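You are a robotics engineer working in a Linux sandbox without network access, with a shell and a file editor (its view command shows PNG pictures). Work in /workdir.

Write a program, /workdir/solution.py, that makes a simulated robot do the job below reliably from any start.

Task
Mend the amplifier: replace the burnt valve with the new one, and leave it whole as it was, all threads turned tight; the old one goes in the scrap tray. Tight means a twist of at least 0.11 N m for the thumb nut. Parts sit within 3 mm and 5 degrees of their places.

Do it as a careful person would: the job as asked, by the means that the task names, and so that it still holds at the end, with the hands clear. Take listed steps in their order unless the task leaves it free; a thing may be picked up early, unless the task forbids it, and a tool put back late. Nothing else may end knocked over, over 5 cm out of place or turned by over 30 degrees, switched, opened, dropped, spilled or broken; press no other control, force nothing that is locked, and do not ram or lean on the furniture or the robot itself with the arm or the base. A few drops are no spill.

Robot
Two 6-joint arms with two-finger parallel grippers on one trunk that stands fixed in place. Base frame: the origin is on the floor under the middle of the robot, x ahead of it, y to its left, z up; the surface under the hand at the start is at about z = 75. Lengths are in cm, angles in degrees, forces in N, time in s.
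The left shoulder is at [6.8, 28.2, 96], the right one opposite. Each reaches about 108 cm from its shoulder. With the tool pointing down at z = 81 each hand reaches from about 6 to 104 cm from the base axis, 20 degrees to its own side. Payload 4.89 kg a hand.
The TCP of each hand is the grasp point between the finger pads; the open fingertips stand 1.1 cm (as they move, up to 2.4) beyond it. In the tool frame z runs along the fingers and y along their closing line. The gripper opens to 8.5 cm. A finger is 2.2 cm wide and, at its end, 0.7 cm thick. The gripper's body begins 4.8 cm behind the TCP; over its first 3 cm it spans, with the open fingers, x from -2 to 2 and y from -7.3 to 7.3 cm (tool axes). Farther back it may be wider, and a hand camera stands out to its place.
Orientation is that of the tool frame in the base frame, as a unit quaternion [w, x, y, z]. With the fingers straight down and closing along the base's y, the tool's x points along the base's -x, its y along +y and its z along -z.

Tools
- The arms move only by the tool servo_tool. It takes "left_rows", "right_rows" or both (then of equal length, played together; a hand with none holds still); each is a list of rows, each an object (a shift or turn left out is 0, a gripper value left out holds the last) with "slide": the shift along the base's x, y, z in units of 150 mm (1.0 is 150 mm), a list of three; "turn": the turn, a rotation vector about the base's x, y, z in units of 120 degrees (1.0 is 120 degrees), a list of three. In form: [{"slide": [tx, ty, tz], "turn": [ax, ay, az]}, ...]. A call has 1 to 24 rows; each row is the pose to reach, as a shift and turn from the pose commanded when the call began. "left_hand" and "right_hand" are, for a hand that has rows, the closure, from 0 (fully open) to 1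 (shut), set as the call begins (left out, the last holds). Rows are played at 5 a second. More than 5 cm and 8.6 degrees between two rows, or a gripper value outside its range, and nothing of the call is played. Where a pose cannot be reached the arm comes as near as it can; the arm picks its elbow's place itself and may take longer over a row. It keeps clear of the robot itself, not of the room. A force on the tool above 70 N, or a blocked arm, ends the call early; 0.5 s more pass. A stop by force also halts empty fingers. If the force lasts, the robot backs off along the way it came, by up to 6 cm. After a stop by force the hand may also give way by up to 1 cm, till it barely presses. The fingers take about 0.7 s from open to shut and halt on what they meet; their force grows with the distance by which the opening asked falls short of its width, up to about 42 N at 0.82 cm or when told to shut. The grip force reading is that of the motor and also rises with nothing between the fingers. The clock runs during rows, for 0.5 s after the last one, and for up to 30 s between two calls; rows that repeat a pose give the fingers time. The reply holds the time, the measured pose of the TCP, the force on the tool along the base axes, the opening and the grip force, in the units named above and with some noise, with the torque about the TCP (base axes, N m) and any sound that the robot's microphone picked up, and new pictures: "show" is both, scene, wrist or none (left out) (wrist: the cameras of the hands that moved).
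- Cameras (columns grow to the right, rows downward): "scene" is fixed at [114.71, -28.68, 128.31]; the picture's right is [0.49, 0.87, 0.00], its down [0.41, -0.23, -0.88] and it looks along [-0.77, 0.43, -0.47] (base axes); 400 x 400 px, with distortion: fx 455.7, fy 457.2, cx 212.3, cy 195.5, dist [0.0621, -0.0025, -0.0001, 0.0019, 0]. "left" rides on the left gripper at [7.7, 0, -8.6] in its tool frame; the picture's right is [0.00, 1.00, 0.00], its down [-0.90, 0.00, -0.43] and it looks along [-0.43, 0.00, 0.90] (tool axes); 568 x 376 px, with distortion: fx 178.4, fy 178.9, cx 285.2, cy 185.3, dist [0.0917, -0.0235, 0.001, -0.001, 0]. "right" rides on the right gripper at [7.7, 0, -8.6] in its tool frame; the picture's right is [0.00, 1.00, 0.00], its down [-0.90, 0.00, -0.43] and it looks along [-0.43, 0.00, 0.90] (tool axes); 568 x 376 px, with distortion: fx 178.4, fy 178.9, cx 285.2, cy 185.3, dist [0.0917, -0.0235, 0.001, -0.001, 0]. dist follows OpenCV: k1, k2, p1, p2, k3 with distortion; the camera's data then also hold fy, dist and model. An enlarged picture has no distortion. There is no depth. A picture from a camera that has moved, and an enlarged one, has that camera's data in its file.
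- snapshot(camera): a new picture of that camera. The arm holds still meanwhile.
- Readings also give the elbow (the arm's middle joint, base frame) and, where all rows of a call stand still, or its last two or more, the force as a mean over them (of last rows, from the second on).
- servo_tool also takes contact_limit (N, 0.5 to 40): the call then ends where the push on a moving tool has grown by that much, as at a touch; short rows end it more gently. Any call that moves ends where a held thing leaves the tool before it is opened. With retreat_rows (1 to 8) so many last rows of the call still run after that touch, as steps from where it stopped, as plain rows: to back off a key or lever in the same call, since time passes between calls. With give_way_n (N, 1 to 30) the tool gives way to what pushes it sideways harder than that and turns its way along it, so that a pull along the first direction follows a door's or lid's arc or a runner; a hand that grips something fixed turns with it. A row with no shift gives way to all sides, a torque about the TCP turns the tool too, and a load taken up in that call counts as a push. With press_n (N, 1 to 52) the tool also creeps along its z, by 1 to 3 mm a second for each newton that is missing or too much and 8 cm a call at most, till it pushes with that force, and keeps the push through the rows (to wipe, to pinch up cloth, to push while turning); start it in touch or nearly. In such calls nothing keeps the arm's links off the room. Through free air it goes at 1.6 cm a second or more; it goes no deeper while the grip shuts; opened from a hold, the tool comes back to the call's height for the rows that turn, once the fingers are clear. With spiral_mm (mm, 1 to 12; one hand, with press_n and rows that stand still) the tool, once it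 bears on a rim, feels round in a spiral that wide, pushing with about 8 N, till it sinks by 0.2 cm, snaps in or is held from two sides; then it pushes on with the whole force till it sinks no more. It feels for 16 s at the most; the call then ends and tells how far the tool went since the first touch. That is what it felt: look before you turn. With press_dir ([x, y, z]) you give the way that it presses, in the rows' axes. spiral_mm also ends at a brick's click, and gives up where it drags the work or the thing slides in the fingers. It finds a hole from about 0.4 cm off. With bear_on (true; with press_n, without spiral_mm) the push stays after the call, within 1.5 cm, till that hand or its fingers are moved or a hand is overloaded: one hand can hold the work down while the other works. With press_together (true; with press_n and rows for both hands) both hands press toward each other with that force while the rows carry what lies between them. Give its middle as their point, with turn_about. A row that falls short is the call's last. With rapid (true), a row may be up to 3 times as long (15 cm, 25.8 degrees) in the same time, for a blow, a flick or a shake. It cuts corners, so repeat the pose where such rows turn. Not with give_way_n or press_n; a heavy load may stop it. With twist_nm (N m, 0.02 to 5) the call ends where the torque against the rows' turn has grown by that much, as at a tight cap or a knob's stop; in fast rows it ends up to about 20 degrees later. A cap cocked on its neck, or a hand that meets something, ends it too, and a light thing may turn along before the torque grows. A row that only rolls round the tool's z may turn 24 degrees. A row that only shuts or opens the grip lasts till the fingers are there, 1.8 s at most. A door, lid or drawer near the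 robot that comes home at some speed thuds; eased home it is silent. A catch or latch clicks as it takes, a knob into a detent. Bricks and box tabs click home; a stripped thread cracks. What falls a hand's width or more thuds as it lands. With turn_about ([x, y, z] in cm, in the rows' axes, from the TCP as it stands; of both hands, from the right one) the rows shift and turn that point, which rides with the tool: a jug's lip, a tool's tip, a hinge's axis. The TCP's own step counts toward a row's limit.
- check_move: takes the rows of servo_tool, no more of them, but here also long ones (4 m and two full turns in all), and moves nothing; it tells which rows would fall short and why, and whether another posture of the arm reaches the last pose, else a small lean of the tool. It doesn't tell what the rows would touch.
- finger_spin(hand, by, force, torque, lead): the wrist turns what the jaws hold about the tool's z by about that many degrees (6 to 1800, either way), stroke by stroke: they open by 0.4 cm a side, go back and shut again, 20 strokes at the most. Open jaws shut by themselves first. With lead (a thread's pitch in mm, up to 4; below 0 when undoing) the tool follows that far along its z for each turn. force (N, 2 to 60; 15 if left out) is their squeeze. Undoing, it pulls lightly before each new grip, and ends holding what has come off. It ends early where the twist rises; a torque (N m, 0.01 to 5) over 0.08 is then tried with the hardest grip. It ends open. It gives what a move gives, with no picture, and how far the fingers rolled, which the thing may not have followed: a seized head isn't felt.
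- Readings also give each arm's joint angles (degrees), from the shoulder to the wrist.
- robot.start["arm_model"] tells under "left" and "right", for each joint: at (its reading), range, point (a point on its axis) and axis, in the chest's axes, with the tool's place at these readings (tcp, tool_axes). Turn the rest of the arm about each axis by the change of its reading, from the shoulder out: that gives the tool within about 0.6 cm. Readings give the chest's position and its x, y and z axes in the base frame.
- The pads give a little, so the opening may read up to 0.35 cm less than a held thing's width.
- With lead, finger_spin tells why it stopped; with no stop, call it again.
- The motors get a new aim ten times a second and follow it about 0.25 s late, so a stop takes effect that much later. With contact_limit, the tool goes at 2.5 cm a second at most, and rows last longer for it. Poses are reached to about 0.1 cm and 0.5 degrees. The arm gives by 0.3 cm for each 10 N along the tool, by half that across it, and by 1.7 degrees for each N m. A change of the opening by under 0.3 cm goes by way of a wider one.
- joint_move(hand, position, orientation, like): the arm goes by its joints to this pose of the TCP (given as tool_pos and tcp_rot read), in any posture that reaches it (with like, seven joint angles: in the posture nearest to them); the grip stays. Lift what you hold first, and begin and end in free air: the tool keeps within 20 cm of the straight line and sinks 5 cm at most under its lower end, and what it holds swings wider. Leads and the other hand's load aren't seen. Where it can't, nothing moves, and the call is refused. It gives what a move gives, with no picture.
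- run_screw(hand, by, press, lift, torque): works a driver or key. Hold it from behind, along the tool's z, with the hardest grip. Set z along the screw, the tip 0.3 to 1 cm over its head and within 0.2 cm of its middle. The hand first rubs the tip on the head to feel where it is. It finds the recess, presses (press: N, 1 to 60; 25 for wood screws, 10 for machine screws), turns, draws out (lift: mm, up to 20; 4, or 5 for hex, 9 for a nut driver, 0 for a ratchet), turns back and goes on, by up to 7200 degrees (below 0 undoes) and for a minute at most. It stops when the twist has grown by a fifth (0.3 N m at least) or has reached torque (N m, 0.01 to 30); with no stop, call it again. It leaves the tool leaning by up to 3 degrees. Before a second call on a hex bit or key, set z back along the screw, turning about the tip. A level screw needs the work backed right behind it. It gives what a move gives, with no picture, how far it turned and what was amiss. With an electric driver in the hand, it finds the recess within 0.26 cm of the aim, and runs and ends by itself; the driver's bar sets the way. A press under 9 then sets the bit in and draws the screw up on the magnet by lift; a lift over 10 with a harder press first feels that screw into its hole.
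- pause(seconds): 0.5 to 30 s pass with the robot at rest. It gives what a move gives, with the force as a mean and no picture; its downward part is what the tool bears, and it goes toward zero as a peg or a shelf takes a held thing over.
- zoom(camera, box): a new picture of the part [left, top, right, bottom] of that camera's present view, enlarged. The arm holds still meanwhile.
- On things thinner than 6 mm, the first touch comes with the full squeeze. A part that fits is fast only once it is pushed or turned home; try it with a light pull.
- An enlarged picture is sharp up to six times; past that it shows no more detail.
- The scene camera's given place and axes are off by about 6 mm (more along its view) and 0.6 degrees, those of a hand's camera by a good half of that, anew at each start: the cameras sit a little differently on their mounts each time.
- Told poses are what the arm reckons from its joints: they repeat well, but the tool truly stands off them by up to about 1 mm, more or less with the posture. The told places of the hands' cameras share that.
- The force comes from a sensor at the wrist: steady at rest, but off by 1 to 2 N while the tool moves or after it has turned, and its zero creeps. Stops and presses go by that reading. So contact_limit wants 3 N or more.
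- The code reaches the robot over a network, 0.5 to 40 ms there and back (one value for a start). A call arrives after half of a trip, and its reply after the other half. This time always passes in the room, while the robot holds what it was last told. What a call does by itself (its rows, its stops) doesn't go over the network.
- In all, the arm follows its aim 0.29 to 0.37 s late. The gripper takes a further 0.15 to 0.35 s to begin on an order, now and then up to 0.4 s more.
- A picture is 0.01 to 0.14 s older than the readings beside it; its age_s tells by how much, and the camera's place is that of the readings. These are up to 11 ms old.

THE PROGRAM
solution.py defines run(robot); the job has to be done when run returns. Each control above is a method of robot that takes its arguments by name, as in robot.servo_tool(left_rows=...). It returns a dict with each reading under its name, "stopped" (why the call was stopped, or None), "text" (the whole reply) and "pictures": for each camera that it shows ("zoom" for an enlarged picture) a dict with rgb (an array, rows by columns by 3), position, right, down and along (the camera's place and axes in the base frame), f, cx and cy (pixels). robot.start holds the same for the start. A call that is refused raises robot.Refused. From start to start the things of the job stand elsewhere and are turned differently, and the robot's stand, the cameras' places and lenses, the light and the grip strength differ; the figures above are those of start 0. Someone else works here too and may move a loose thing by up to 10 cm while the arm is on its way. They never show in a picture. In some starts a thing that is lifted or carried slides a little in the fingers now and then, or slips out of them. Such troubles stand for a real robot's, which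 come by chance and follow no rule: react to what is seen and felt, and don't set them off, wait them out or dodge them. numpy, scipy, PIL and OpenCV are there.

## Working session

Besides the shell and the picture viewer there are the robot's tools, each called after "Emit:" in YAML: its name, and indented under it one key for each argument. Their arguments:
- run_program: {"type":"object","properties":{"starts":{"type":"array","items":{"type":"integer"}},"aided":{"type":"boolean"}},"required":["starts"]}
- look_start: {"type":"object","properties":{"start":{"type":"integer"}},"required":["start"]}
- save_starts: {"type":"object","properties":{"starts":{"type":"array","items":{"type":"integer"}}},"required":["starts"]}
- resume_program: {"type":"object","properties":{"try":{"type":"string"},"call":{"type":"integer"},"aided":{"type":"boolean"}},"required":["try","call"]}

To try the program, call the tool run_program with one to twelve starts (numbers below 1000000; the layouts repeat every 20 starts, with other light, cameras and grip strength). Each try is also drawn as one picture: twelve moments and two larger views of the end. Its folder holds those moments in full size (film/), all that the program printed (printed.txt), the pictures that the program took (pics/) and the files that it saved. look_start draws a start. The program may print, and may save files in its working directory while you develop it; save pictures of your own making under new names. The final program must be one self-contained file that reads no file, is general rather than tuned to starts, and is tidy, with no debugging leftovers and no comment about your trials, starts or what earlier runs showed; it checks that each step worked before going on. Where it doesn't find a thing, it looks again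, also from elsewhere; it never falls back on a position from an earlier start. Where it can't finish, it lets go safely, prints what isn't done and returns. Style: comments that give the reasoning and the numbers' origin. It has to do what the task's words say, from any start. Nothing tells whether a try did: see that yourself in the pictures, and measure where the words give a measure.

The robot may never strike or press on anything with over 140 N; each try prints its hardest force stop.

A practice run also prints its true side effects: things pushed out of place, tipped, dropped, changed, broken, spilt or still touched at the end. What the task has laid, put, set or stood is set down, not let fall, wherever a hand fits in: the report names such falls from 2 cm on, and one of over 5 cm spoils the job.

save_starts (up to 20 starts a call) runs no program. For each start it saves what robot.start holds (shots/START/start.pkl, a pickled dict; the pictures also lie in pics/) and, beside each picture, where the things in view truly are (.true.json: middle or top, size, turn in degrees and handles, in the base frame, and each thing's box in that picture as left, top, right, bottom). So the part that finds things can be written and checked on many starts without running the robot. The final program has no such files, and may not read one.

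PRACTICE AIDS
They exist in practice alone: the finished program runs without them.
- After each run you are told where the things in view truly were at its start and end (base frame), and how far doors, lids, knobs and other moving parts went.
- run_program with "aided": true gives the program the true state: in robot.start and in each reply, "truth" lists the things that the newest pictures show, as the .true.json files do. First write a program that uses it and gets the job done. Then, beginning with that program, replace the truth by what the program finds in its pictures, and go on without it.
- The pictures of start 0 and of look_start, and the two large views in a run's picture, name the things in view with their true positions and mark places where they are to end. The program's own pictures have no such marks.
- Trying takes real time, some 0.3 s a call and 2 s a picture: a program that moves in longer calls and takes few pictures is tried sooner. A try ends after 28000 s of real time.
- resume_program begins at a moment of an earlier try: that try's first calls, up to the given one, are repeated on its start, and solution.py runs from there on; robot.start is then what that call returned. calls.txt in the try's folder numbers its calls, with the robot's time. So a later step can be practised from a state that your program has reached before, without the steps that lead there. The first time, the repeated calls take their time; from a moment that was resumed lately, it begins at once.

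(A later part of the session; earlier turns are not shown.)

View /workdir/view/all_scene.png

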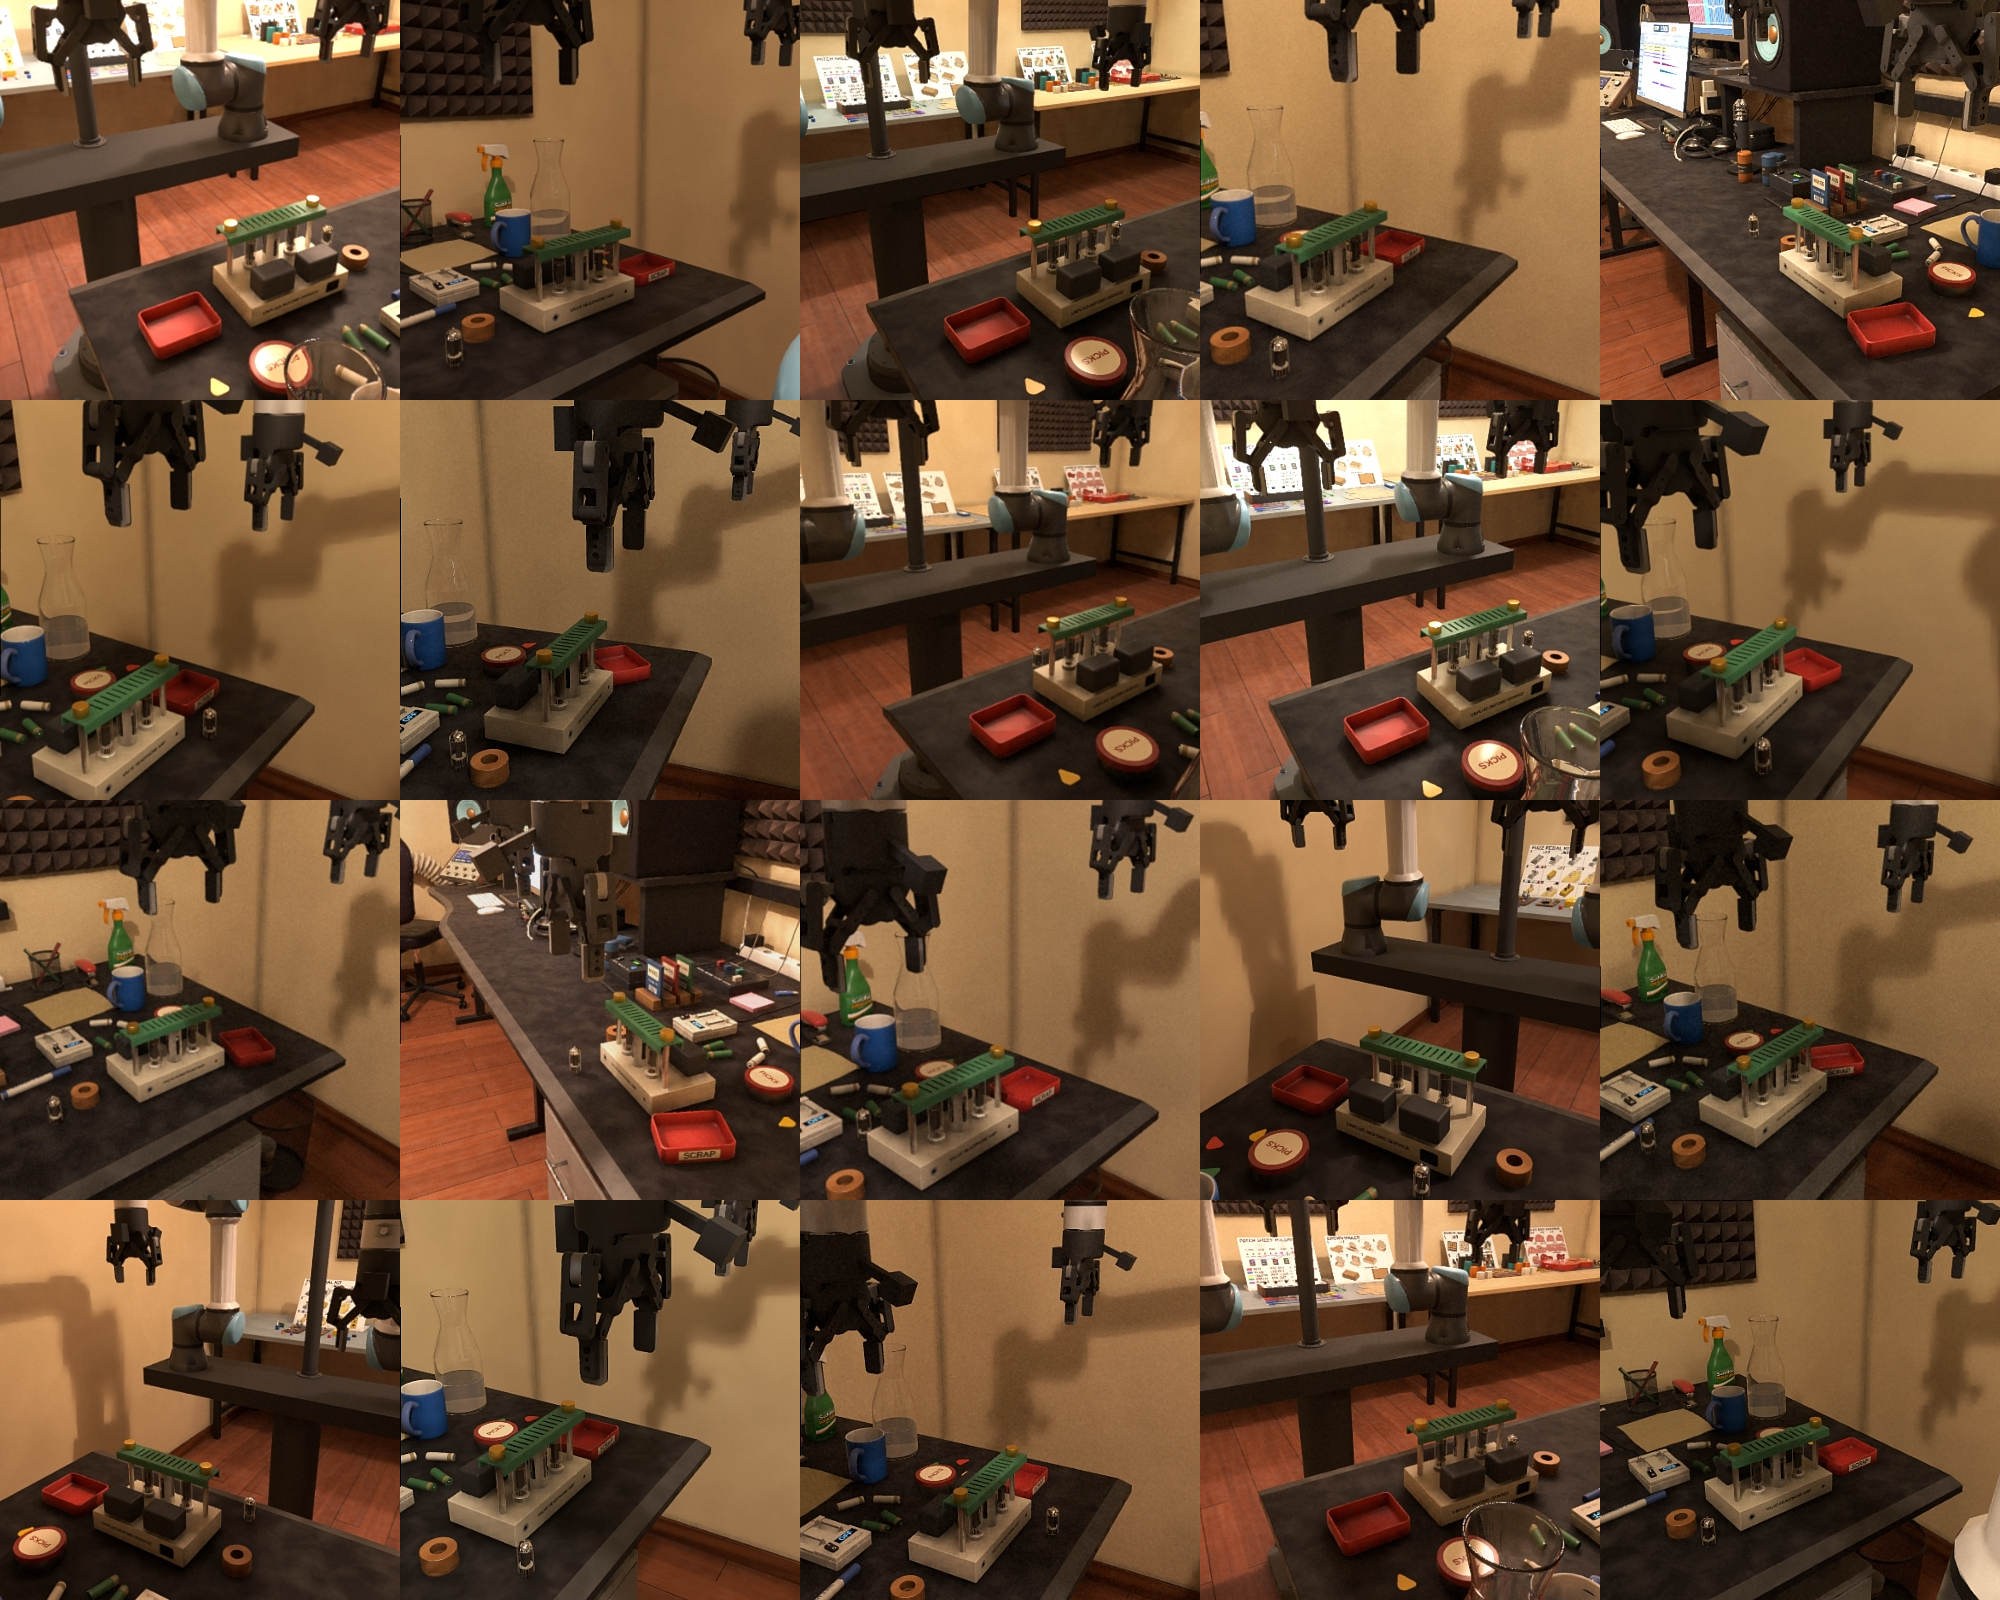

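View /workdir/view/all_left.png

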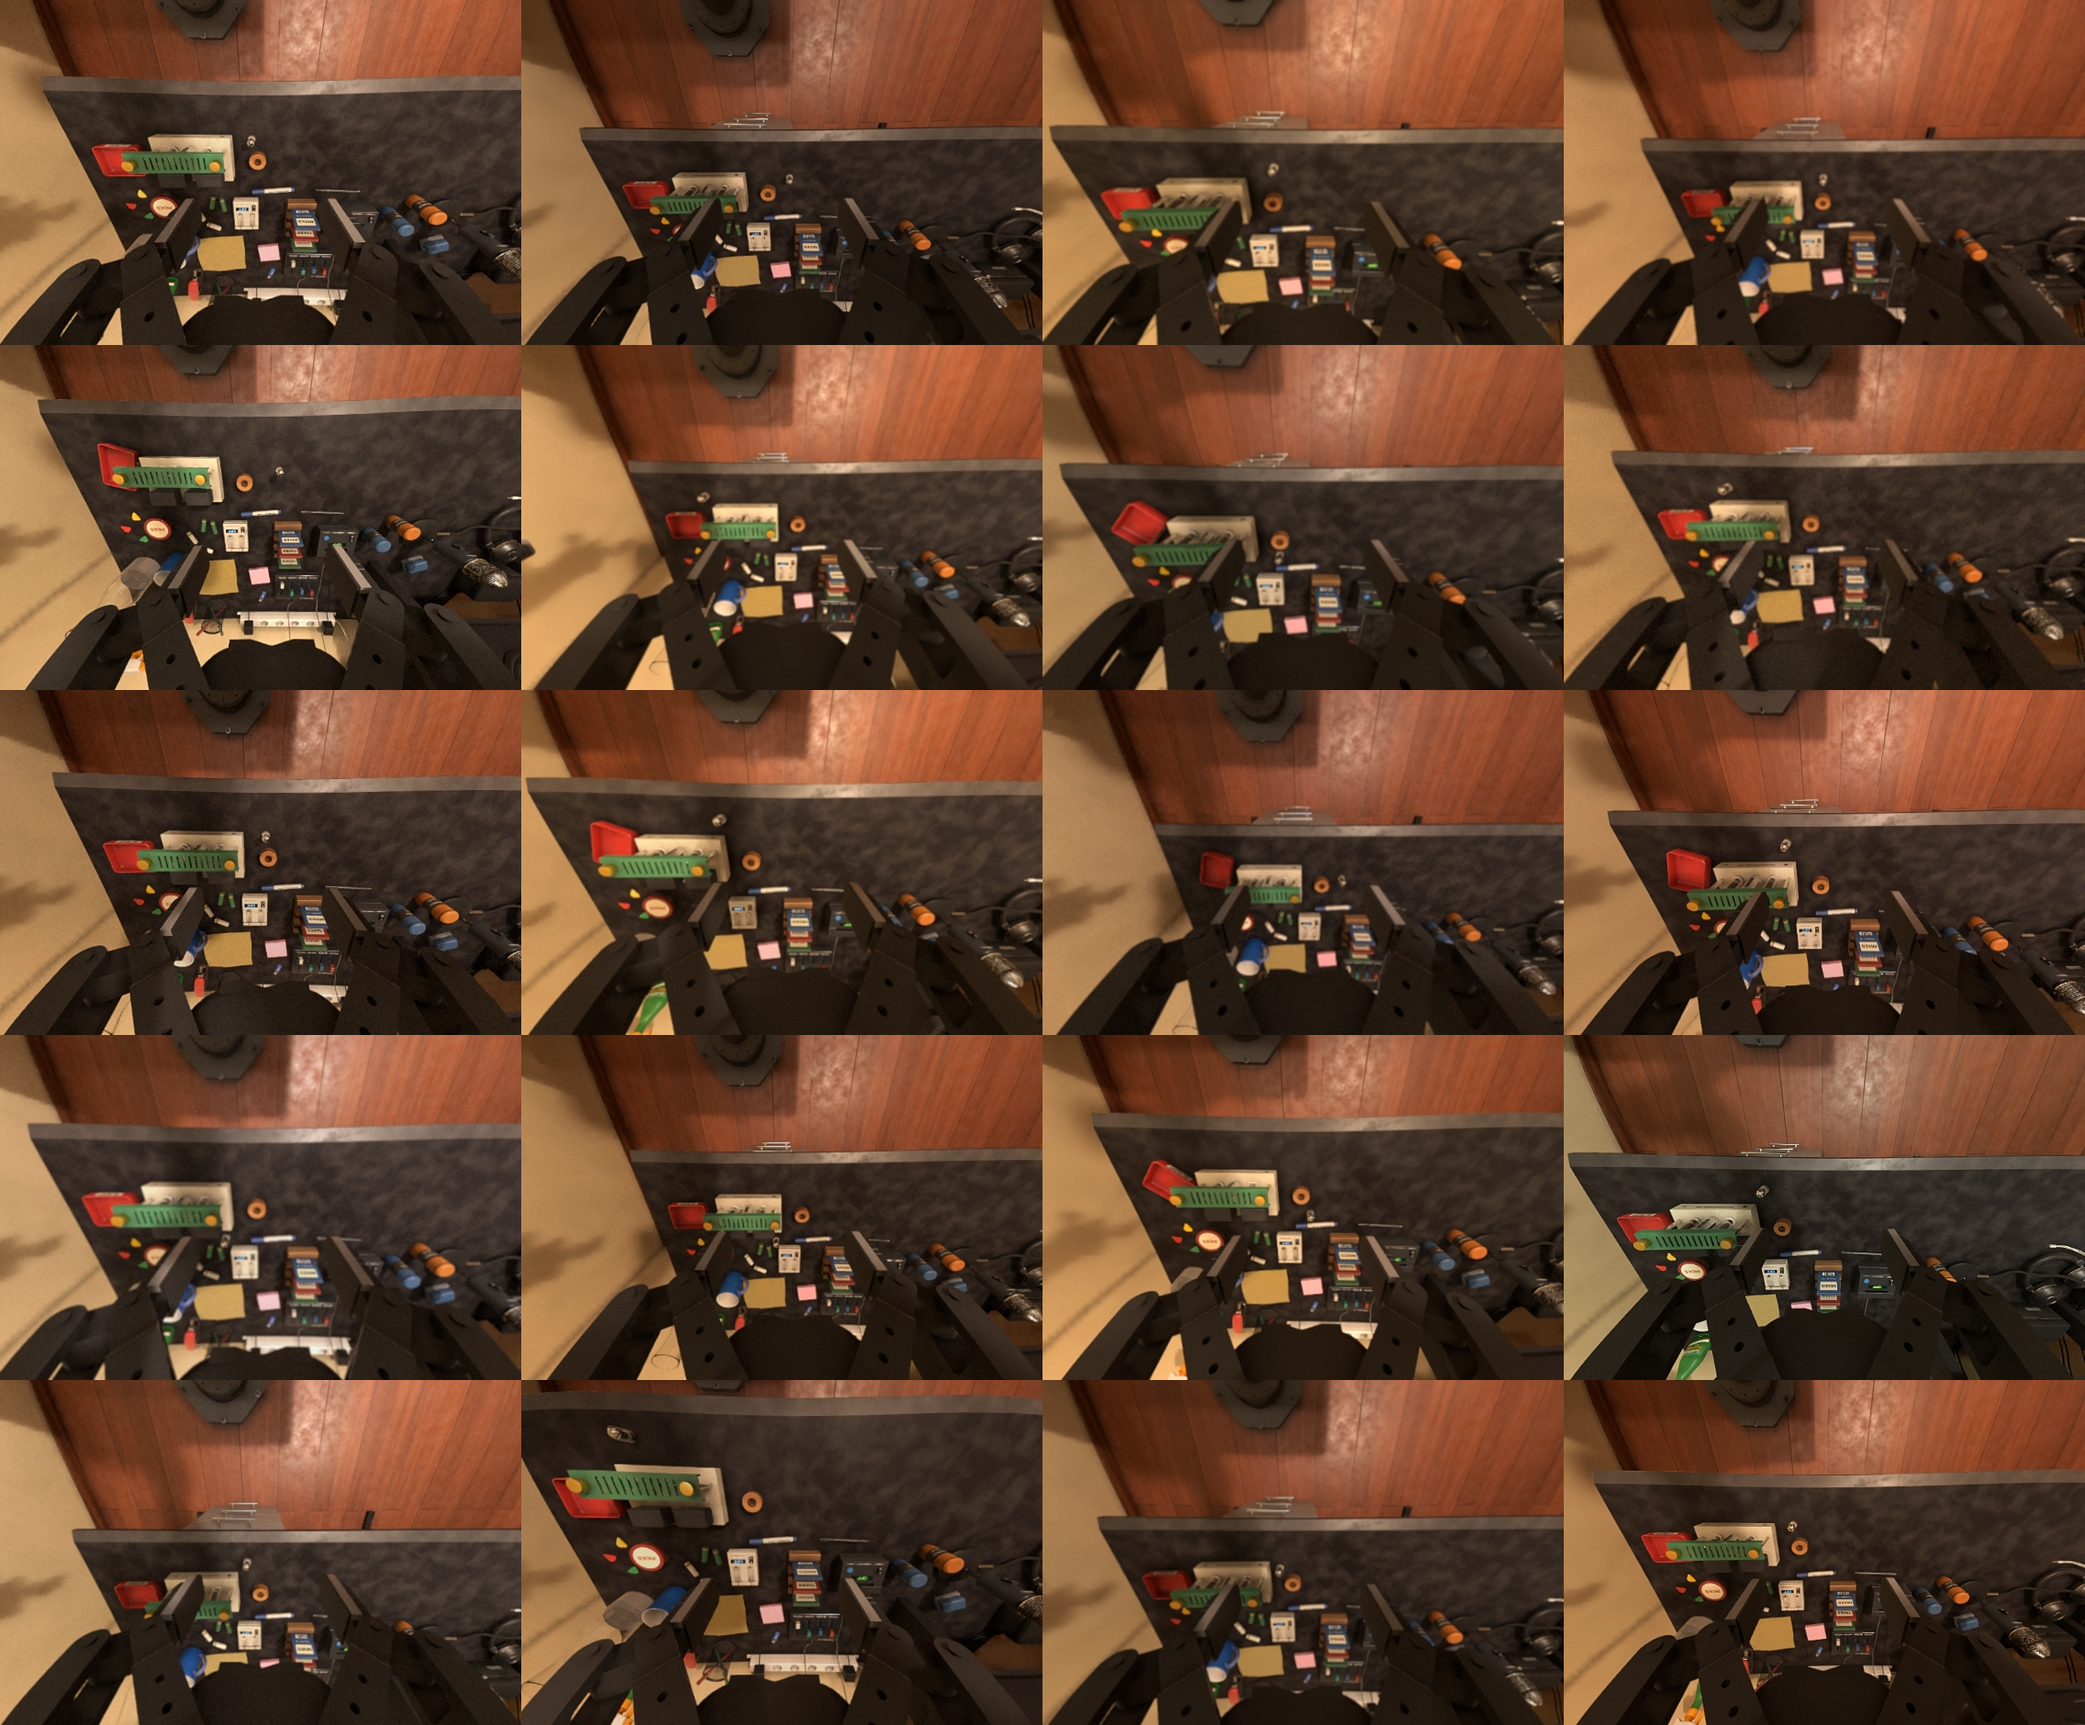

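```bash
cd /workdir; grep -E "==|new valve|scrap \(|guard|holder" /tmp/tab.txt | cut -c1-110
```

```text
== start 0 [54.42, 31.22, 112.2] [54.69, -12.35, 112.76] [-0.0, 0.0, 96.01] [114.71 -28.68 128.31] [0.0, 0.001
    new valve (58.7, 28.5, 77.8) [2.1, 2.1, 5.7] -166.0 0 [75.0, 80.7] slr
    scrap (65.0, -7.0, 75.4) [10.4, 7.9] -90.0 None None 
    valve guard (61.0, 13.0, 87.2) [20.0, 4.4, 1.5] -90.0 0 [86.5, 88.0] slr
    valve holder (65.0, 30.0, 76.2) [4.8, 4.8, 2.5] -90.0 0 [75.0, 77.5] sl
== start 1 [47.5, 29.63, 113.57] [50.95, -23.47, 116.89] [0.02, 0.01, 96.02] [  2.94  61.2  111.4 ] [0.0, 0.00
    new valve (64.0, 32.0, 77.8) [2.1, 2.1, 5.7] -64.0 0 [75.0, 80.7] slr
    scrap (70.0, -12.0, 75.4) [10.4, 7.9] -90.0 None None 
    valve guard (66.0, 8.0, 87.2) [20.0, 4.4, 1.5] -90.0 0 [86.5, 88.0] slr
    valve holder (70.0, 25.0, 76.2) [4.8, 4.8, 2.5] -90.0 0 [75.0, 77.5] slr
== start 2 [58.95, 33.86, 107.0] [54.37, -13.65, 110.86] [-0.0, 0.01, 96.02] [129.47 -39.79 120.4 ] [0.0, 0.0,
    new valve (69.0, 26.0, 77.8) [2.1, 2.1, 5.7] -72.0 0 [75.0, 80.7] slr
    scrap (80.0, -12.0, 75.4) [10.4, 7.9] -90.0 None None 
    valve guard (76.0, 8.0, 87.2) [20.0, 4.4, 1.5] -90.0 0 [86.5, 88.0] slr
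    valve holder (80.0, 25.0, 76.2) [4.8, 4.8, 2.5] -90.0 0 [75.0, 77.5] slr
== start 3 [49.64, 36.06, 112.89] [54.37, -13.67, 115.2] [0.0, -0.01, 96.01] [ 22.02  74.34 116.09] [0.001, 0.
    new valve (65.7, 35.2, 77.8) [2.1, 2.1, 5.7] -170.0 0 [75.0, 80.7] slr
    scrap (75.0, -2.0, 75.4) [10.4, 7.9] -90.0 None None 
    valve guard (71.0, 18.0, 87.2) [20.0, 4.4, 1.5] -90.0 0 [86.5, 88.0] slr
    valve holder (75.0, 35.0, 76.2) [4.8, 4.8, 2.5] -90.0 0 [75.0, 77.5] slr
== start 4 [60.0, 35.63, 117.64] [53.39, -17.05, 111.48] [0.02, -0.01, 96.0] [ 13.86 -53.05 120.73] [0.001, 0.
    new valve (61.5, 40.4, 77.8) [2.1, 2.1, 5.7] -11.0 0 [75.0, 80.7] slr
    scrap (61.0, -4.2, 75.4) [10.4, 7.9] 164.0 None None 
    valve guard (61.0, 13.0, 87.2) [20.0, 4.4, 1.5] -90.0 0 [86.5, 88.0] slr
    valve holder (65.0, 30.0, 76.2) [4.8, 4.8, 2.5] -90.0 0 [75.0, 77.5] slr
== start 5 [50.38, 24.53, 117.72] [55.05, -10.38, 109.82] [-0.0, 0.01, 96.0] [ 17.45  64.99 127.22] [0.0, 0.00
    new valve (59.6, 0.6, 77.8) [2.1, 2.1, 5.7] 40.0 0 [75.0, 80.7] slr
    scrap (70.0, -7.0, 75.4) [10.4, 7.9] -90.0 None None 
    valve guard (66.0, 13.0, 87.2) [20.0, 4.4, 1.5] -90.0 0 [86.5, 88.0] slr
== start 6 [60.17, 42.0, 108.04] [55.53, -7.98, 107.92] [0.01, -0.0, 96.0] [ 43.29  89.22 118.07] [0.0, 0.0, 1
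    new valve (84.8, 34.7, 77.8) [2.1, 2.1, 5.7] -50.0 0 [75.0, 80.7] sl
    scrap (74.9, -0.4, 75.4) [10.4, 7.9] 135.0 None None 
    valve guard (76.0, 18.0, 87.2) [20.0, 4.4, 1.5] -90.0 0 [86.5, 88.0] slr
    valve holder (80.0, 35.0, 76.2) [4.8, 4.8, 2.5] -90.0 0 [75.0, 77.5] slr
== start 7 [52.77, 19.23, 113.24] [54.4, -31.61, 114.77] [0.01, -0.0, 95.99] [114.83 -56.81 116.51] [0.0, -0.0
    new valve (58.4, -7.2, 77.8) [2.1, 2.1, 5.7] -124.0 0 [75.0, 80.7] slr
    scrap (70.0, -22.0, 75.4) [10.4, 7.9] -90.0 None None 
    valve guard (66.0, -2.0, 87.2) [20.0, 4.4, 1.5] -90.0 0 [86.5, 88.0] slr
    valve holder (70.0, 15.0, 76.2) [4.8, 4.8, 2.5] -90.0 0 [75.0, 77.5] slr
== start 8 [53.09, 18.1, 111.14] [51.13, -22.92, 111.77] [0.0, -0.0, 96.0] [114.39 -43.17 122.24] [0.001, 0.0,
    new valve (58.4, 19.2, 77.8) [2.1, 2.1, 5.7] -108.0 0 [75.0, 80.7] slr
    scrap (65.0, -17.0, 75.4) [10.4, 7.9] -90.0 None None 
    valve guard (61.0, 3.0, 87.2) [20.0, 4.4, 1.5] -90.0 0 [86.5, 88.0] slr
    valve holder (65.0, 20.0, 76.2) [4.8, 4.8, 2.5] -90.0 0 [75.0, 77.5] slr
== start 9 [56.51, 24.01, 110.42] [65.83, -38.59, 108.21] [0.01, 0.01, 96.0] [ 24.1   60.24 121.69] [-0.001, 0
    new valve (58.1, 8.3, 77.8) [2.1, 2.1, 5.7] 4.0 0 [75.0, 80.7] slr
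    scrap (65.9, -19.4, 75.4) [10.4, 7.9] -22.0 None None 
    valve guard (66.0, -2.0, 87.2) [20.0, 4.4, 1.5] -90.0 0 [86.5, 88.0] slr
    valve holder (70.0, 15.0, 76.2) [4.8, 4.8, 2.5] -90.0 0 [75.0, 77.5] sl
== start 10 [50.6, 24.36, 115.53] [54.14, -14.29, 113.52] [-0.01, -0.01, 96.01] [  3.52  56.76 128.72] [0.0, -
    new valve (72.2, 36.6, 77.8) [2.1, 2.1, 5.7] -133.0 0 [75.0, 80.7] slr
    scrap (69.2, -4.3, 75.4) [10.4, 7.9] -17.0 None None 
    valve guard (71.0, 13.0, 87.2) [20.0, 4.4, 1.5] -90.0 0 [86.5, 88.0] slr
== start 11 [60.59, 31.47, 108.35] [55.16, -9.85, 108.69] [-0.0, 0.0, 96.0] [ 37.29 -57.15 124.47] [0.0, 0.0, 
    new valve (66.9, 21.3, 77.8) [2.1, 2.1, 5.7] 157.0 0 [75.0, 80.7] slr
    scrap (75.2, -5.0, 75.4) [10.4, 7.9] -19.0 None None 
    valve guard (76.0, 13.0, 87.2) [20.0, 4.4, 1.5] -90.0 0 [86.5, 88.0] slr
    valve holder (80.0, 30.0, 76.2) [4.8, 4.8, 2.5] -90.0 0 [75.0, 77.5] slr
== start 12 [51.85, 21.26, 109.35] [51.05, -23.03, 113.07] [-0.01, 0.03, 96.0] [  6.33  52.32 124.27] [0.0, 0.
    new valve (74.4, 10.7, 77.8) [2.1, 2.1, 5.7] -113.0 0 [75.0, 80.7] slr
    scrap (65.0, -17.0, 75.4) [10.4, 7.9] -90.0 None None 
    valve guard (61.0, 3.0, 87.2) [20.0, 4.4, 1.5] -90.0 0 [86.5, 88.0] slr
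    valve holder (65.0, 20.0, 76.2) [4.8, 4.8, 2.5] -90.0 0 [75.0, 77.5] slr
== start 13 [50.57, 24.14, 116.4] [54.14, -14.47, 116.53] [0.01, 0.01, 96.0] [119.96  43.59 122.88] [0.0, 0.0,
    new valve (80.0, 21.1, 77.8) [2.1, 2.1, 5.7] -67.0 0 [75.0, 80.7] slr
    scrap (70.0, -7.0, 75.4) [10.4, 7.9] -90.0 None None 
    valve guard (66.0, 13.0, 87.2) [20.0, 4.4, 1.5] -90.0 0 [86.5, 88.0] slr
== start 14 [59.73, 31.06, 112.54] [55.34, -8.83, 109.83] [-0.0, 0.0, 96.02] [ 18.56  71.42 128.08] [-0.001, 0
    new valve (75.9, 32.8, 77.8) [2.1, 2.1, 5.7] -170.0 0 [75.0, 80.7] slr
    scrap (66.9, -5.3, 75.4) [10.4, 7.9] -130.0 None None 
    valve guard (66.0, 13.0, 87.2) [20.0, 4.4, 1.5] -90.0 0 [86.5, 88.0] slr
    valve holder (70.0, 30.0, 76.2) [4.8, 4.8, 2.5] -90.0 0 [75.0, 77.5] slr
== start 15 [65.14, 32.86, 109.51] [55.15, -24.19, 116.31] [0.01, 0.02, 96.0] [137.54  45.7  126.1 ] [0.0, 0.0
    new valve (73.0, 16.4, 77.8) [2.1, 2.1, 5.7] -166.0 0 [75.0, 80.7] slr
    scrap (85.0, -17.0, 75.4) [10.4, 7.9] -90.0 None None 
    valve guard (81.0, 3.0, 87.2) [20.0, 4.4, 1.5] -90.0 0 [86.5, 88.0] slr
    valve holder (85.0, 20.0, 76.2) [4.8, 4.8, 2.5] -90.0 0 [75.0, 77.5] slr
== start 16 [52.17, 20.57, 109.66] [58.25, -27.52, 109.12] [0.0, 0.01, 95.98] [ 31.09  59.16 124.86] [0.001, 0
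    new valve (68.5, 16.2, 77.8) [2.1, 2.1, 5.7] -95.0 0 [75.0, 80.7] slr
    scrap (80.0, -17.0, 75.4) [10.4, 7.9] -90.0 None None 
    valve guard (76.0, 3.0, 87.2) [20.0, 4.4, 1.5] -90.0 0 [86.5, 88.0] slr
    valve holder (80.0, 20.0, 76.2) [4.8, 4.8, 2.5] -90.0 0 [75.0, 77.5] slr
== start 17 [65.45, 32.16, 111.03] [56.4, -19.66, 110.03] [0.0, -0.01, 96.0] [ 23.78  74.55 128.47] [0.0, 0.0,
    new valve (52.5, 0.7, 77.8) [2.1, 2.1, 5.7] 147.0 0 [75.0, 80.7] slr
    scrap (65.0, -12.0, 75.4) [10.4, 7.9] -90.0 None None 
    valve guard (61.0, 8.0, 87.2) [20.0, 4.4, 1.5] -90.0 0 [86.5, 88.0] slr
    valve holder (65.0, 25.0, 76.2) [4.8, 4.8, 2.5] -90.0 0 [75.0, 77.5] sl
== start 18 [50.99, 23.33, 111.08] [53.29, -17.17, 117.92] [0.01, 0.0, 96.0] [127.48 -38.42 122.72] [0.0, 0.0,
    new valve (69.2, 16.4, 77.8) [2.1, 2.1, 5.7] 33.0 0 [75.0, 80.7] slr
    scrap (75.0, -17.0, 75.4) [10.4, 7.9] -90.0 None None 
    valve guard (71.0, 3.0, 87.2) [20.0, 4.4, 1.5] -90.0 0 [86.5, 88.0] slr
    valve holder (75.0, 20.0, 76.2) [4.8, 4.8, 2.5] -90.0 0 [75.0, 77.5] slr
== start 19 [51.8, 37.46, 114.46] [53.17, -17.9, 114.01] [-0.01, -0.01, 96.01] [ -3.9   57.4  126.03] [0.001, 
    new valve (58.0, 28.6, 77.8) [2.1, 2.1, 5.7] -69.0 0 [75.0, 80.7] slr
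    scrap (65.0, -7.0, 75.4) [10.4, 7.9] -90.0 None None 
    valve guard (61.0, 13.0, 87.2) [20.0, 4.4, 1.5] -90.0 0 [86.5, 88.0] slr
    valve holder (65.0, 30.0, 76.2) [4.8, 4.8, 2.5] -90.0 0 [75.0, 77.5] slr
```

```bash
mkdir -p /workdir/dev; cd /workdir; cat > dev/base.py <<'E'
import math
import numpy as np
import cv2
from scipy.spatial.transform import Rotation as Rot

DOWN = np.array([[-1.0, 0, 0], [0, 1, 0], [0, 0, -1]])


def rz(deg):
    return Rot.from_euler('z', deg, degrees=True).as_matrix()


def ry(deg):
    return Rot.from_euler('y', deg, degrees=True).as_matrix()


def rx(deg):
    return Rot.from_euler('x', deg, degrees=True).as_matrix()


def qmat(q):
    return Rot.from_quat([q[1], q[2], q[3], q[0]]).as_matrix()


def matq(R):
    q = Rot.from_matrix(R).as_quat()
    return [float(q[3]), float(q[0]), float(q[1]), float(q[2])]


class Arm:
    def __init__(self, robot, side):
        self.robot, self.side = robot, side
        self.take(robot.start)
        self.p, self.R = self.pos.copy(), self.rot.copy()

    def take(self, r):
        s = self.side
        self.last = r
        self.pos = np.array(r[s + '_tool_pos'], float)
        self.rot = qmat(r[s + '_tcp_rot'])
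        self.force = np.array(r[s + '_wrist_force'], float)
        self.torque = np.array(r[s + '_ft_torque'], float)
        self.width = r[s + '_width']
        self.grip = r[s + '_gripper_force']
        return r

    def sync(self):
        self.p, self.R = self.pos.copy(), self.rot.copy()

    def rows(self, rows, hand=None, **kw):
        a = {self.side + '_rows': rows}
        if hand is not None:
            a[self.side + '_hand'] = hand
        return self.take(self.robot.servo_tool(**a, **kw))

    def move(self, p=None, R=None, hand=None, step=3.0, turn=8.0, hold=0, **kw):
        p = self.p if p is None else np.array(p, float)
        R = self.R if R is None else R
        while True:
            d = p - self.p
            w = Rot.from_matrix(R @ self.R.T).as_rotvec(degrees=True)
            n = max(1, math.ceil(np.linalg.norm(d) / step), math.ceil(np.linalg.norm(w) / turn))
            m = min(n, 24 - hold)
            rows = [{'slide': (d * (i + 1) / n / 15).tolist(), 'turn': (w * (i + 1) / n / 120).tolist()} for i in range(m)]
            if m == n:
                rows += [rows[-1]] * hold
            r = self.rows(rows, hand, **kw)
            if r['stopped']:
                self.sync()
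                return r
            self.p = self.p + d * m / n
            self.R = Rot.from_rotvec(w * m / n, degrees=True).as_matrix() @ self.R
            if m == n:
                return r


CAM = np.array([7.7, 0, -8.6])
ALONG = np.array([-0.431, 0, 0.902])


def project(pic, P):
    d = np.asarray(P, float) - pic['position']
    z = d @ pic['along']
    x, y = d @ pic['right'] / z, d @ pic['down'] / z
    if 'dist' in pic and pic['dist'] is not None:
        k1, k2, p1, p2, k3 = pic['dist']
        r2 = x * x + y * y
        g = 1 + k1 * r2 + k2 * r2 ** 2 + k3 * r2 ** 3
        x, y = x * g + 2 * p1 * x * y + p2 * (r2 + 2 * x * x), y * g + p1 * (r2 + 2 * y * y) + 2 * p2 * x * y
    return np.stack([pic['f'] * x + pic['cx'], pic.get('fy', pic['f']) * y + pic['cy']], -1)
E
cat > dev/ex1.py <<'E'

def tr(r, name):
    return [t for t in r['truth'] if t['name'] == name]

def zoom_at(robot, cam, pic, P, half):
    u, v = project(pic, P)
    box = [int(u - half), int(v - half), int(u + half), int(v + half)]
    r = robot.zoom(camera=cam, box=box)
    z = r['pictures']['zoom']
    print('zoom', box, {k: (v if k != 'rgb' else v.shape) for k, v in z.items()})
    return r

def run(robot):
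    print(type(robot.start['truth']))
    print(robot.start['truth'])
    L, R = Arm(robot, 'left'), Arm(robot, 'right')
    can = np.array([61, 13, 82.7]); nv = np.array([58.7, 28.5, 77.8])
    sc = robot.start['pictures']['scene']
    zoom_at(robot, 'scene', sc, can, 70)
    zoom_at(robot, 'scene', sc, can, 33)
    zoom_at(robot, 'scene', sc, nv, 33)
    R.move([45, -25, 112])
    for p, Rm, tg in [([58, 13, 97], DOWN, [can]), ([50, 13, 100], DOWN, [can]), ([50, 13, 84], ry(-20) @ DOWN, [can - [0, 0, 2.5], can + [0, 0, 2], can + [0, 8.5, 5]]),
                      ([50, 28.5, 84], ry(-20) @ DOWN, [nv]), ([52, 28.5, 80], ry(-20) @ DOWN, [nv]),
                      ([52, 28.5, 90], DOWN, [nv]), ([65, 28.5, 90], DOWN, [nv, [65, 30, 77]])]:
        r = L.move(p, Rm, show='wrist')
        print(r['text'])
        pic = r['pictures']['left']
        for t in tg:
            zoom_at(robot, 'left', pic, t, 45)
E
cat dev/base.py dev/ex1.py > solution.py
```

```text
(no output)
```

Emit:
run_program:
  starts: [0]
  aided: true

```text
start 0: the program crashed; ended at 8 s after 12 calls; force stops 0; side effects: none; picture: runs/002_start0/film.png
truly, at the start (base frame, cm): valve guard middle [61.0, 13.0, 87.2], turned -90.0 degrees; new valve middle [58.7, 28.5, 77.8], turned -166.0 degrees; power valve middle [61.0, 17.4, 83.1], turned -90.0 degrees; power valve middle [61.0, 8.6, 83.1], turned -90.0 degrees; screening can middle [61.0, 13.0, 82.7], turned -90.0 degrees; thumb nut middle [61.0, 21.5, 88.7], turned -90.0 degrees; thumb nut middle [61.0, 4.5, 88.7], turned -90.0 degrees; burnt valve middle [61.0, 13.0, 82.2], turned -90.0 degrees; scrap top [65.0, -7.0, 75.4], turned -90.0 degrees; valve holder middle [65.0, 30.0, 76.2], turned -90.0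 degrees; scrap tray middle [65.0, -7.0, 76.4], turned -90.0 degrees; amplifier middle [64.0, 13.0, 81.9], turned -90.0 degrees; marker middle [75.8, 34.9, 75.7], turned -86.0 degrees; charger switch middle [80.7, 28.6, 78.0], turned to -12.0 degrees (shut -12.0, open 12.0); drive middle [81.8, 44.0, 80.8], turned -90.0 degrees; guitar pick middle [76.9, -6.9, 75.1], turned -90.0 degrees
truly, at the end (base frame, cm): valve guard middle [61.0, 13.0, 87.2], turned -90.0 degrees; new valve middle [58.7, 28.5, 77.8], turned -166.0 degrees; power valve middle [61.0, 17.4, 83.1], turned -90.0 degrees; power valve middle [61.0, 8.6, 83.1], turned -90.0 degrees; screening can middle [61.0, 13.0, 82.7], turned -90.0 degrees; thumb nut middle [61.0, 21.5, 88.7], turned -90.0 degrees; thumb nut middle [61.0, 4.5, 88.7], turned -90.0 degrees; burnt valve middle [61.0, 13.0, 82.2], turned -90.0 degrees; scrap top [65.0, -7.0, 75.4], turned -90.0 degrees; amplifier middle [64.0, 13.0, 81.9], turned -90.0 degrees; valve holder middle [65.0, 30.0, 76.2], turned -90.0 degrees; scrap tray middle [65.0, -7.0, 76.4], turned -90.0 degrees; battery middle [80.0, 15.0, 75.7], turned -104.0 degrees; battery middle [81.0, 18.3, 75.7], turned -82.0 degrees; tin lid middle [80.0, 1.0, 77.8], turned -90.0 degrees; pick tin middle [80.0, 1.0, 76.5], turned -90.0 degrees
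truly, parts that move: charger switch turns from -12 (shut) to 12 (open) degrees: -12 at the start, -12 to -12 on the way, -12 at the end
-42.1, 137.61]
left joints allow a turn about the tool's z of: [190.0, -150.0]
chest position: [-0.0, 0.0, 96.01]
chest axes: [[1.0, 0.0001, 0.0], [-0.0001, 1.0, 0.0], [0.0, 0.0, 1.0]]
zoom [240, 172, 330, 262] {'position': array([ 42.36,  13.03, 108.54]), 'right': array([ 9.e-04,  1.e+00, -7.e-04]), 'down': array([ 9.016e-01, -5.000e-04,  4.325e-01]), 'along': array([ 0.4325, -0.001 , -0.9016]), 'f': 759.9, 'cx': 284.5, 'cy': 56.3, 'age_s': 0.036, 'rgb': (377, 568, 3)}
clock: 7.4
left_tool_pos: [49.96, 12.98, 83.92]
left_tcp_rot: [0.173, 0.0, 0.985, 0.0]
left_wrist_force: [-0.3, 0.6, 1.0]
left_ft_torque: [-0.09, 0.01, -0.02]
left_width: 8.53
left_gripper_force: 0.1
left_joint angles: [22.1, 18.1, 0.0, 129.0, 165.6, 97.4, 21.0]
left_elbow: [17.99, 36.4, 136.41]
right_tool_pos: [45.0, -24.96, 111.99]
right_tcp_rot: [0.0, 0.0, 1.0, 0.0]
right_wrist_force: [0.2, -0.4, 0.3]
right_ft_torque: [0.04, 0.02, -0.01]
right_width: 8.53
right_gripper_force: 0.0
right_joint angles: [5.3, -11.9, 0.0, 103.9, 92.0, 90.0, 5.3]
right_elbow: [-2.79, -42.1, 137.61]
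left joints allow a turn about the tool's z of: [190.0, -150.0]
chest position: [-0.0, 0.0, 96.01]
chest axes: [[1.0, 0.0, 0.0], [0.0, 1.0, 0.0], [0.0, 0.0, 1.0]]
zoom [240, 209, 330, 299] {'position': array([39.83, 13.01, 89.42]), 'right': array([ 3.e-04,  1.e+00, -6.e-04]), 'down': array([7.013e-01, 3.000e-04, 7.129e-01]), 'along': array([ 7.129e-01, -6.000e-04, -7.013e-01]), 'f': 778.4, 'cx': 284.6, 'cy': -102.3, 'age_s': 0.043, 'rgb': (377, 568, 3)}
zoom [240, 255, 330, 345] {'position': array([39.83, 13.01, 89.42]), 'right': array([ 3.e-04,  1.e+00, -6.e-04]), 'down': array([7.012e-01, 3.000e-04, 7.130e-01]), 'along': array([ 7.130e-01, -6.000e-04, -7.012e-01]), 'f': 812.4, 'cx': 284.6, 'cy': -310.3, 'age_s': 0.04, 'rgb': (377, 568, 3)}
Traceback (most recent call last):
  File "solution.py", line 120, in run
    zoom_at(robot, 'left', pic, t, 45)
    ~~~~~~~^^^^^^^^^^^^^^^^^^^^^^^^^^^
  File "solution.py", line 98, in zoom_at
    r = robot.zoom(camera=cam, box=box)
Refused: 390 is not a number from 0 to 376
```

```bash
cd /workdir; ls runs/002_start0 runs/002_start0/pics; cat runs/002_start0/calls.txt; head -c 5000 runs/002_start0/printed.txt; cat runs/002_start0/pics/00[1-3]*.json
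```

```text
runs/002_start0:
calls.txt
film
film.png
pics
printed.txt
solution.py

runs/002_start0/pics:
000_left.json
000_left.png
000_right.json
000_right.png
000_scene.json
000_scene.png
001_zoom.json
001_zoom.png
002_zoom.json
002_zoom.png
003_zoom.json
003_zoom.png
005_left.json
005_left.png
006_zoom.json
006_zoom.png
007_left.json
007_left.png
009_zoom.json
009_zoom.png
010_left.json
010_left.png
011_zoom.json
011_zoom.png
012_zoom.json
012_zoom.png
1 0.0 s zoom
2 0.1 s zoom
3 0.1 s zoom
4 1.9 s servo_tool
5 4.1 s servo_tool
6 4.2 s zoom
7 5.6 s servo_tool
8 5.6 s zoom
9 7.4 s servo_tool
10 7.5 s zoom
11 7.5 s zoom
<class 'list'>
[{'name': 'valve guard', 'centre': [61.0, 13.0, 87.2], 'size': [20.0, 4.4, 1.5], 'yaw': -90.0, 'tilt': 0, 'foot_top_z': [86.5, 88.0]}, {'name': 'new valve', 'centre': [58.7, 28.5, 77.8], 'size': [2.1, 2.1, 5.7], 'yaw': -166.0, 'tilt': 0, 'foot_top_z': [75.0, 80.7]}, {'name': 'power valve', 'centre': [61.0, 17.4, 83.1], 'size': [2.1, 2.1, 7.5], 'yaw': -90.0, 'tilt': 0, 'foot_top_z': [79.3, 86.8]}, {'name': 'power valve', 'centre': [61.0, 8.6, 83.1], 'size': [2.1, 2.1, 7.5], 'yaw': -90.0, 'tilt': 0, 'foot_top_z': [79.3, 86.8]}, {'name': 'screening can', 'centre': [61.0, 13.0, 82.7], 'size': [3.0, 3.0, 7.0], 'yaw': -90.0, 'tilt': 0, 'foot_top_z': [79.2, 86.2]}, {'name': 'thumb nut', 'centre': [61.0, 21.5, 88.7], 'size': [2.2, 2.2, 1.5], 'yaw': -90.0, 'tilt': 0, 'foot_top_z': [88.0, 89.5]}, {'name': 'thumb nut', 'centre': [61.0, 4.5, 88.7], 'size': [2.2, 2.2, 1.5], 'yaw': -90.0, 'tilt': 0, 'foot_top_z': [88.0, 89.5]}, {'name': 'burnt valve', 'centre': [61.0, 13.0, 82.2], 'size': [2.1, 2.1, 5.7], 'yaw': -90.0, 'tilt': 0, 'foot_top_z': [79.3, 85.0]}, {'name': 'scrap', 'top': [65.0, -7.0, 75.4], 'size': [10.4, 7.9], 'yaw': -90.0}, {'name': 'valve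 holder', 'centre': [65.0, 30.0, 76.2], 'size': [4.8, 4.8, 2.5], 'yaw': -90.0, 'tilt': 0, 'foot_top_z': [75.0, 77.5]}, {'name': 'scrap tray', 'centre': [65.0, -7.0, 76.4], 'size': [11.0, 8.5, 2.8], 'yaw': -90.0, 'tilt': 0, 'foot_top_z': [75.0, 77.8]}, {'name': 'amplifier', 'centre': [64.0, 13.0, 81.9], 'size': [20.0, 12.5, 13.9], 'yaw': -90.0, 'tilt': 0, 'foot_top_z': [75.0, 88.9]}, {'name': 'marker', 'centre': [75.8, 34.9, 75.7], 'size': [13.3, 1.7, 1.5], 'yaw': -86.0, 'tilt': 11, 'foot_top_z': [74.8, 76.6]}, {'name': 'charger switch', 'centre': [80.7, 28.6, 78.0], 'handles': [[81.3, 28.6, 78.5]], 'moves': 'turns', 'axis': [0.0, 1.0, 0.0], 'pivot': [80.8, 28.6, 77.7], 'now': -12.0, 'shut_open': [-12.0, 12.0]}, {'name': 'drive', 'centre': [81.8, 44.0, 80.8], 'size': [7.0, 1.0, 10.0], 'yaw': -90.0, 'tilt': 0, 'foot_top_z': [75.8, 85.8]}, {'name': 'guitar pick', 'centre': [76.9, -6.9, 75.1], 'size': [2.4, 2.9, 0.1], 'yaw': -90.0, 'tilt': 0, 'foot_top_z': [75.0, 75.1]}]
zoom [198, 173, 338, 313] {'position': array([114.71, -28.68, 128.31]), 'right': array([0.4918, 0.8707, 0.    ]), 'down': array([ 0.4105, -0.2319, -0.8819]), 'along': array([-0.7678,  0.4337, -0.4715]), 'f': 1310.2, 'cx': 40.9, 'cy': 64.4, 'age_s': 0.041, 'rgb': (400, 400, 3)}
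zoom [235, 210, 301, 276] {'position': array([114.71, -28.68, 128.31]), 'right': array([0.4918, 0.8707, 0.    ]), 'down': array([ 0.4105, -0.2319, -0.8819]), 'along': array([-0.7678,  0.4337, -0.4715]), 'f': 2770.8, 'cx': -137.4, 'cy': -87.4, 'age_s': 0.027, 'rgb': (400, 400, 3)}
zoom [290, 204, 356, 270] {'position': array([114.71, -28.68, 128.31]), 'right': array([0.4918, 0.8707, 0.    ]), 'down': array([ 0.4105, -0.2319, -0.8819]), 'along': array([-0.7678,  0.4337, -0.4715]), 'f': 2781.5, 'cx': -471.3, 'cy': -51.4, 'age_s': 0.024, 'rgb': (400, 400, 3)}
clock: 4.1
left_tool_pos: [57.98, 12.94, 96.98]
left_tcp_rot: [-0.001, 0.001, 1.0, 0.001]
left_wrist_force: [-0.2, 0.1, 0.0]
left_ft_torque: [-0.02, -0.02, -0.01]
left_width: 8.53
left_gripper_force: 0.1
left_joint angles: [16.2, 16.5, 0.0, 96.9, 113.3, 90.1, 16.2]
left_elbow: [17.41, 37.99, 136.68]
right_tool_pos: [45.02, -24.98, 112.02]
right_tcp_rot: [0.0, 0.0, 1.0, 0.0]
right_wrist_force: [-0.1, 0.5, -0.1]
right_ft_torque: [-0.07, -0.01, 0.0]
right_width: 8.53
right_gripper_force: 0.0
right_joint angles: [5.2, -11.9, 0.0, 103.9, 92.0, 90.0, 5.3]
right_elbow: [-2.79, -42.1, 137.61]
left joints allow a turn about the tool's z of: [190.0, -150.0]
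chest position: [-0.0, 0.0, 96.01]
chest axes: [[1.0, -0.0001, 0.0], [0.0001, 1.0, 0.0], [0.0, 0.0, 1.0]]
zoom [240, 138, 330, 228] {'position': array([ 50.32,  12.97, 105.6 ]), 'right': array([0.0013, 1.    , 0.0016]), 'down': array([ 0.9026, -0.0019,  0.4304]), 'along': array([ 4.304e-01,  9.000e-04, -9.026e-01]), 'f': 752.5, 'cx': 284.5, 'cy': 197.7, 'age_s': 0.047, 'rgb': (377, 568, 3)}
clock: 5.6
left_tool_pos: [50.03, 12.99, 99.96]
left_tcp_rot: [0.001, 0.0, 1.0, -0.001]
left_wrist_force: [0.0, 0.0, -0.1]
left_ft_torque: [0.0, 0.01, -0.01]
left_width: 8.53
left_gripper_force: 0.1
left_joint angles: [18.6, 5.9, 0.0, 105.2, 111.3, 90.0, 18.6]
left_elbow: [9.9, 39.9, 138.3]
right_tool_pos: [45.0, -24.95, 111.98]
right_tcp_rot: [0.0, 0.0, 1.0, 0.0]
right_wrist_force: [-0.5, 0.4, 0.3]
right_ft_torque: [-0.05, -0.06, 0.01]
right_width: 8.53
right_gripper_force: 0.0
right_joint angles: [5.3, -11.9, 0.0, 103.9, 92.0, 90.0, 5.3]
right_elbow: [-2.79, -42.1, 137.61]
left joints allow a turn about the tool's z of: [190.0, -150.0]
chest position: [-0.0, 0.0, 96.01]
chest axes: [[1.0, 0.0001, 0.0], [-0.0001, 1.0, 0.0], [0.0, 0.0, 1.0]]
zoom [240, 172, 330, 262] {'position': array([ 42.36,  13.03, 108.54]), 'right': array([ 9.e-04,  1.e+00, -7.e-04]), 'down': array([ 9.016e-01, -5.000e-04,  4.325e-01]), 'along': array([ 0.4325, -0.001 , {"position": [114.71, -28.68, 128.31], "right": [0.4918, 0.8707, 0.0], "down": [0.4105, -0.2319, -0.8819], "along": [-0.7678, 0.4337, -0.4715], "f": 1310.2, "cx": 40.9, "cy": 64.4, "age_s": 0.041}{"position": [114.71, -28.68, 128.31], "right": [0.4918, 0.8707, 0.0], "down": [0.4105, -0.2319, -0.8819], "along": [-0.7678, 0.4337, -0.4715], "f": 2770.8, "cx": -137.4, "cy": -87.4, "age_s": 0.027}{"position": [114.71, -28.68, 128.31], "right": [0.4918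, 0.8707, 0.0], "down": [0.4105, -0.2319, -0.8819], "along": [-0.7678, 0.4337, -0.4715], "f": 2781.5, "cx": -471.3, "cy": -51.4, "age_s": 0.024}
```

```bash
cd /workdir; cat > dev/mont.py <<'E'
import sys,glob,os
from PIL import Image, ImageDraw
def mont(files,out,n=3,scale=1.0):
    ims=[Image.open(f).convert('RGB') for f in files]
    w=int(max(i.width for i in ims)*scale);h=int(max(i.height for i in ims)*scale)
    im=Image.new('RGB',(w*n,h*((len(ims)+n-1)//n)))
    for k,i in enumerate(ims):
        i=i.resize((int(i.width*scale),int(i.height*scale)),Image.LANCZOS)
        ImageDraw.Draw(i).text((3,3),os.path.basename(files[k]),fill=(255,255,0))
        im.paste(i,((k%n)*w,(k//n)*h))
    im.save(out)
if __name__=='__main__':
    mont(sys.argv[4:],sys.argv[1],int(sys.argv[2]),float(sys.argv[3]))
E
python3 dev/mont.py view/m.png 3 1 $(ls runs/002_start0/pics/*.png | tail -n +4)
```

```text
(no output)
```

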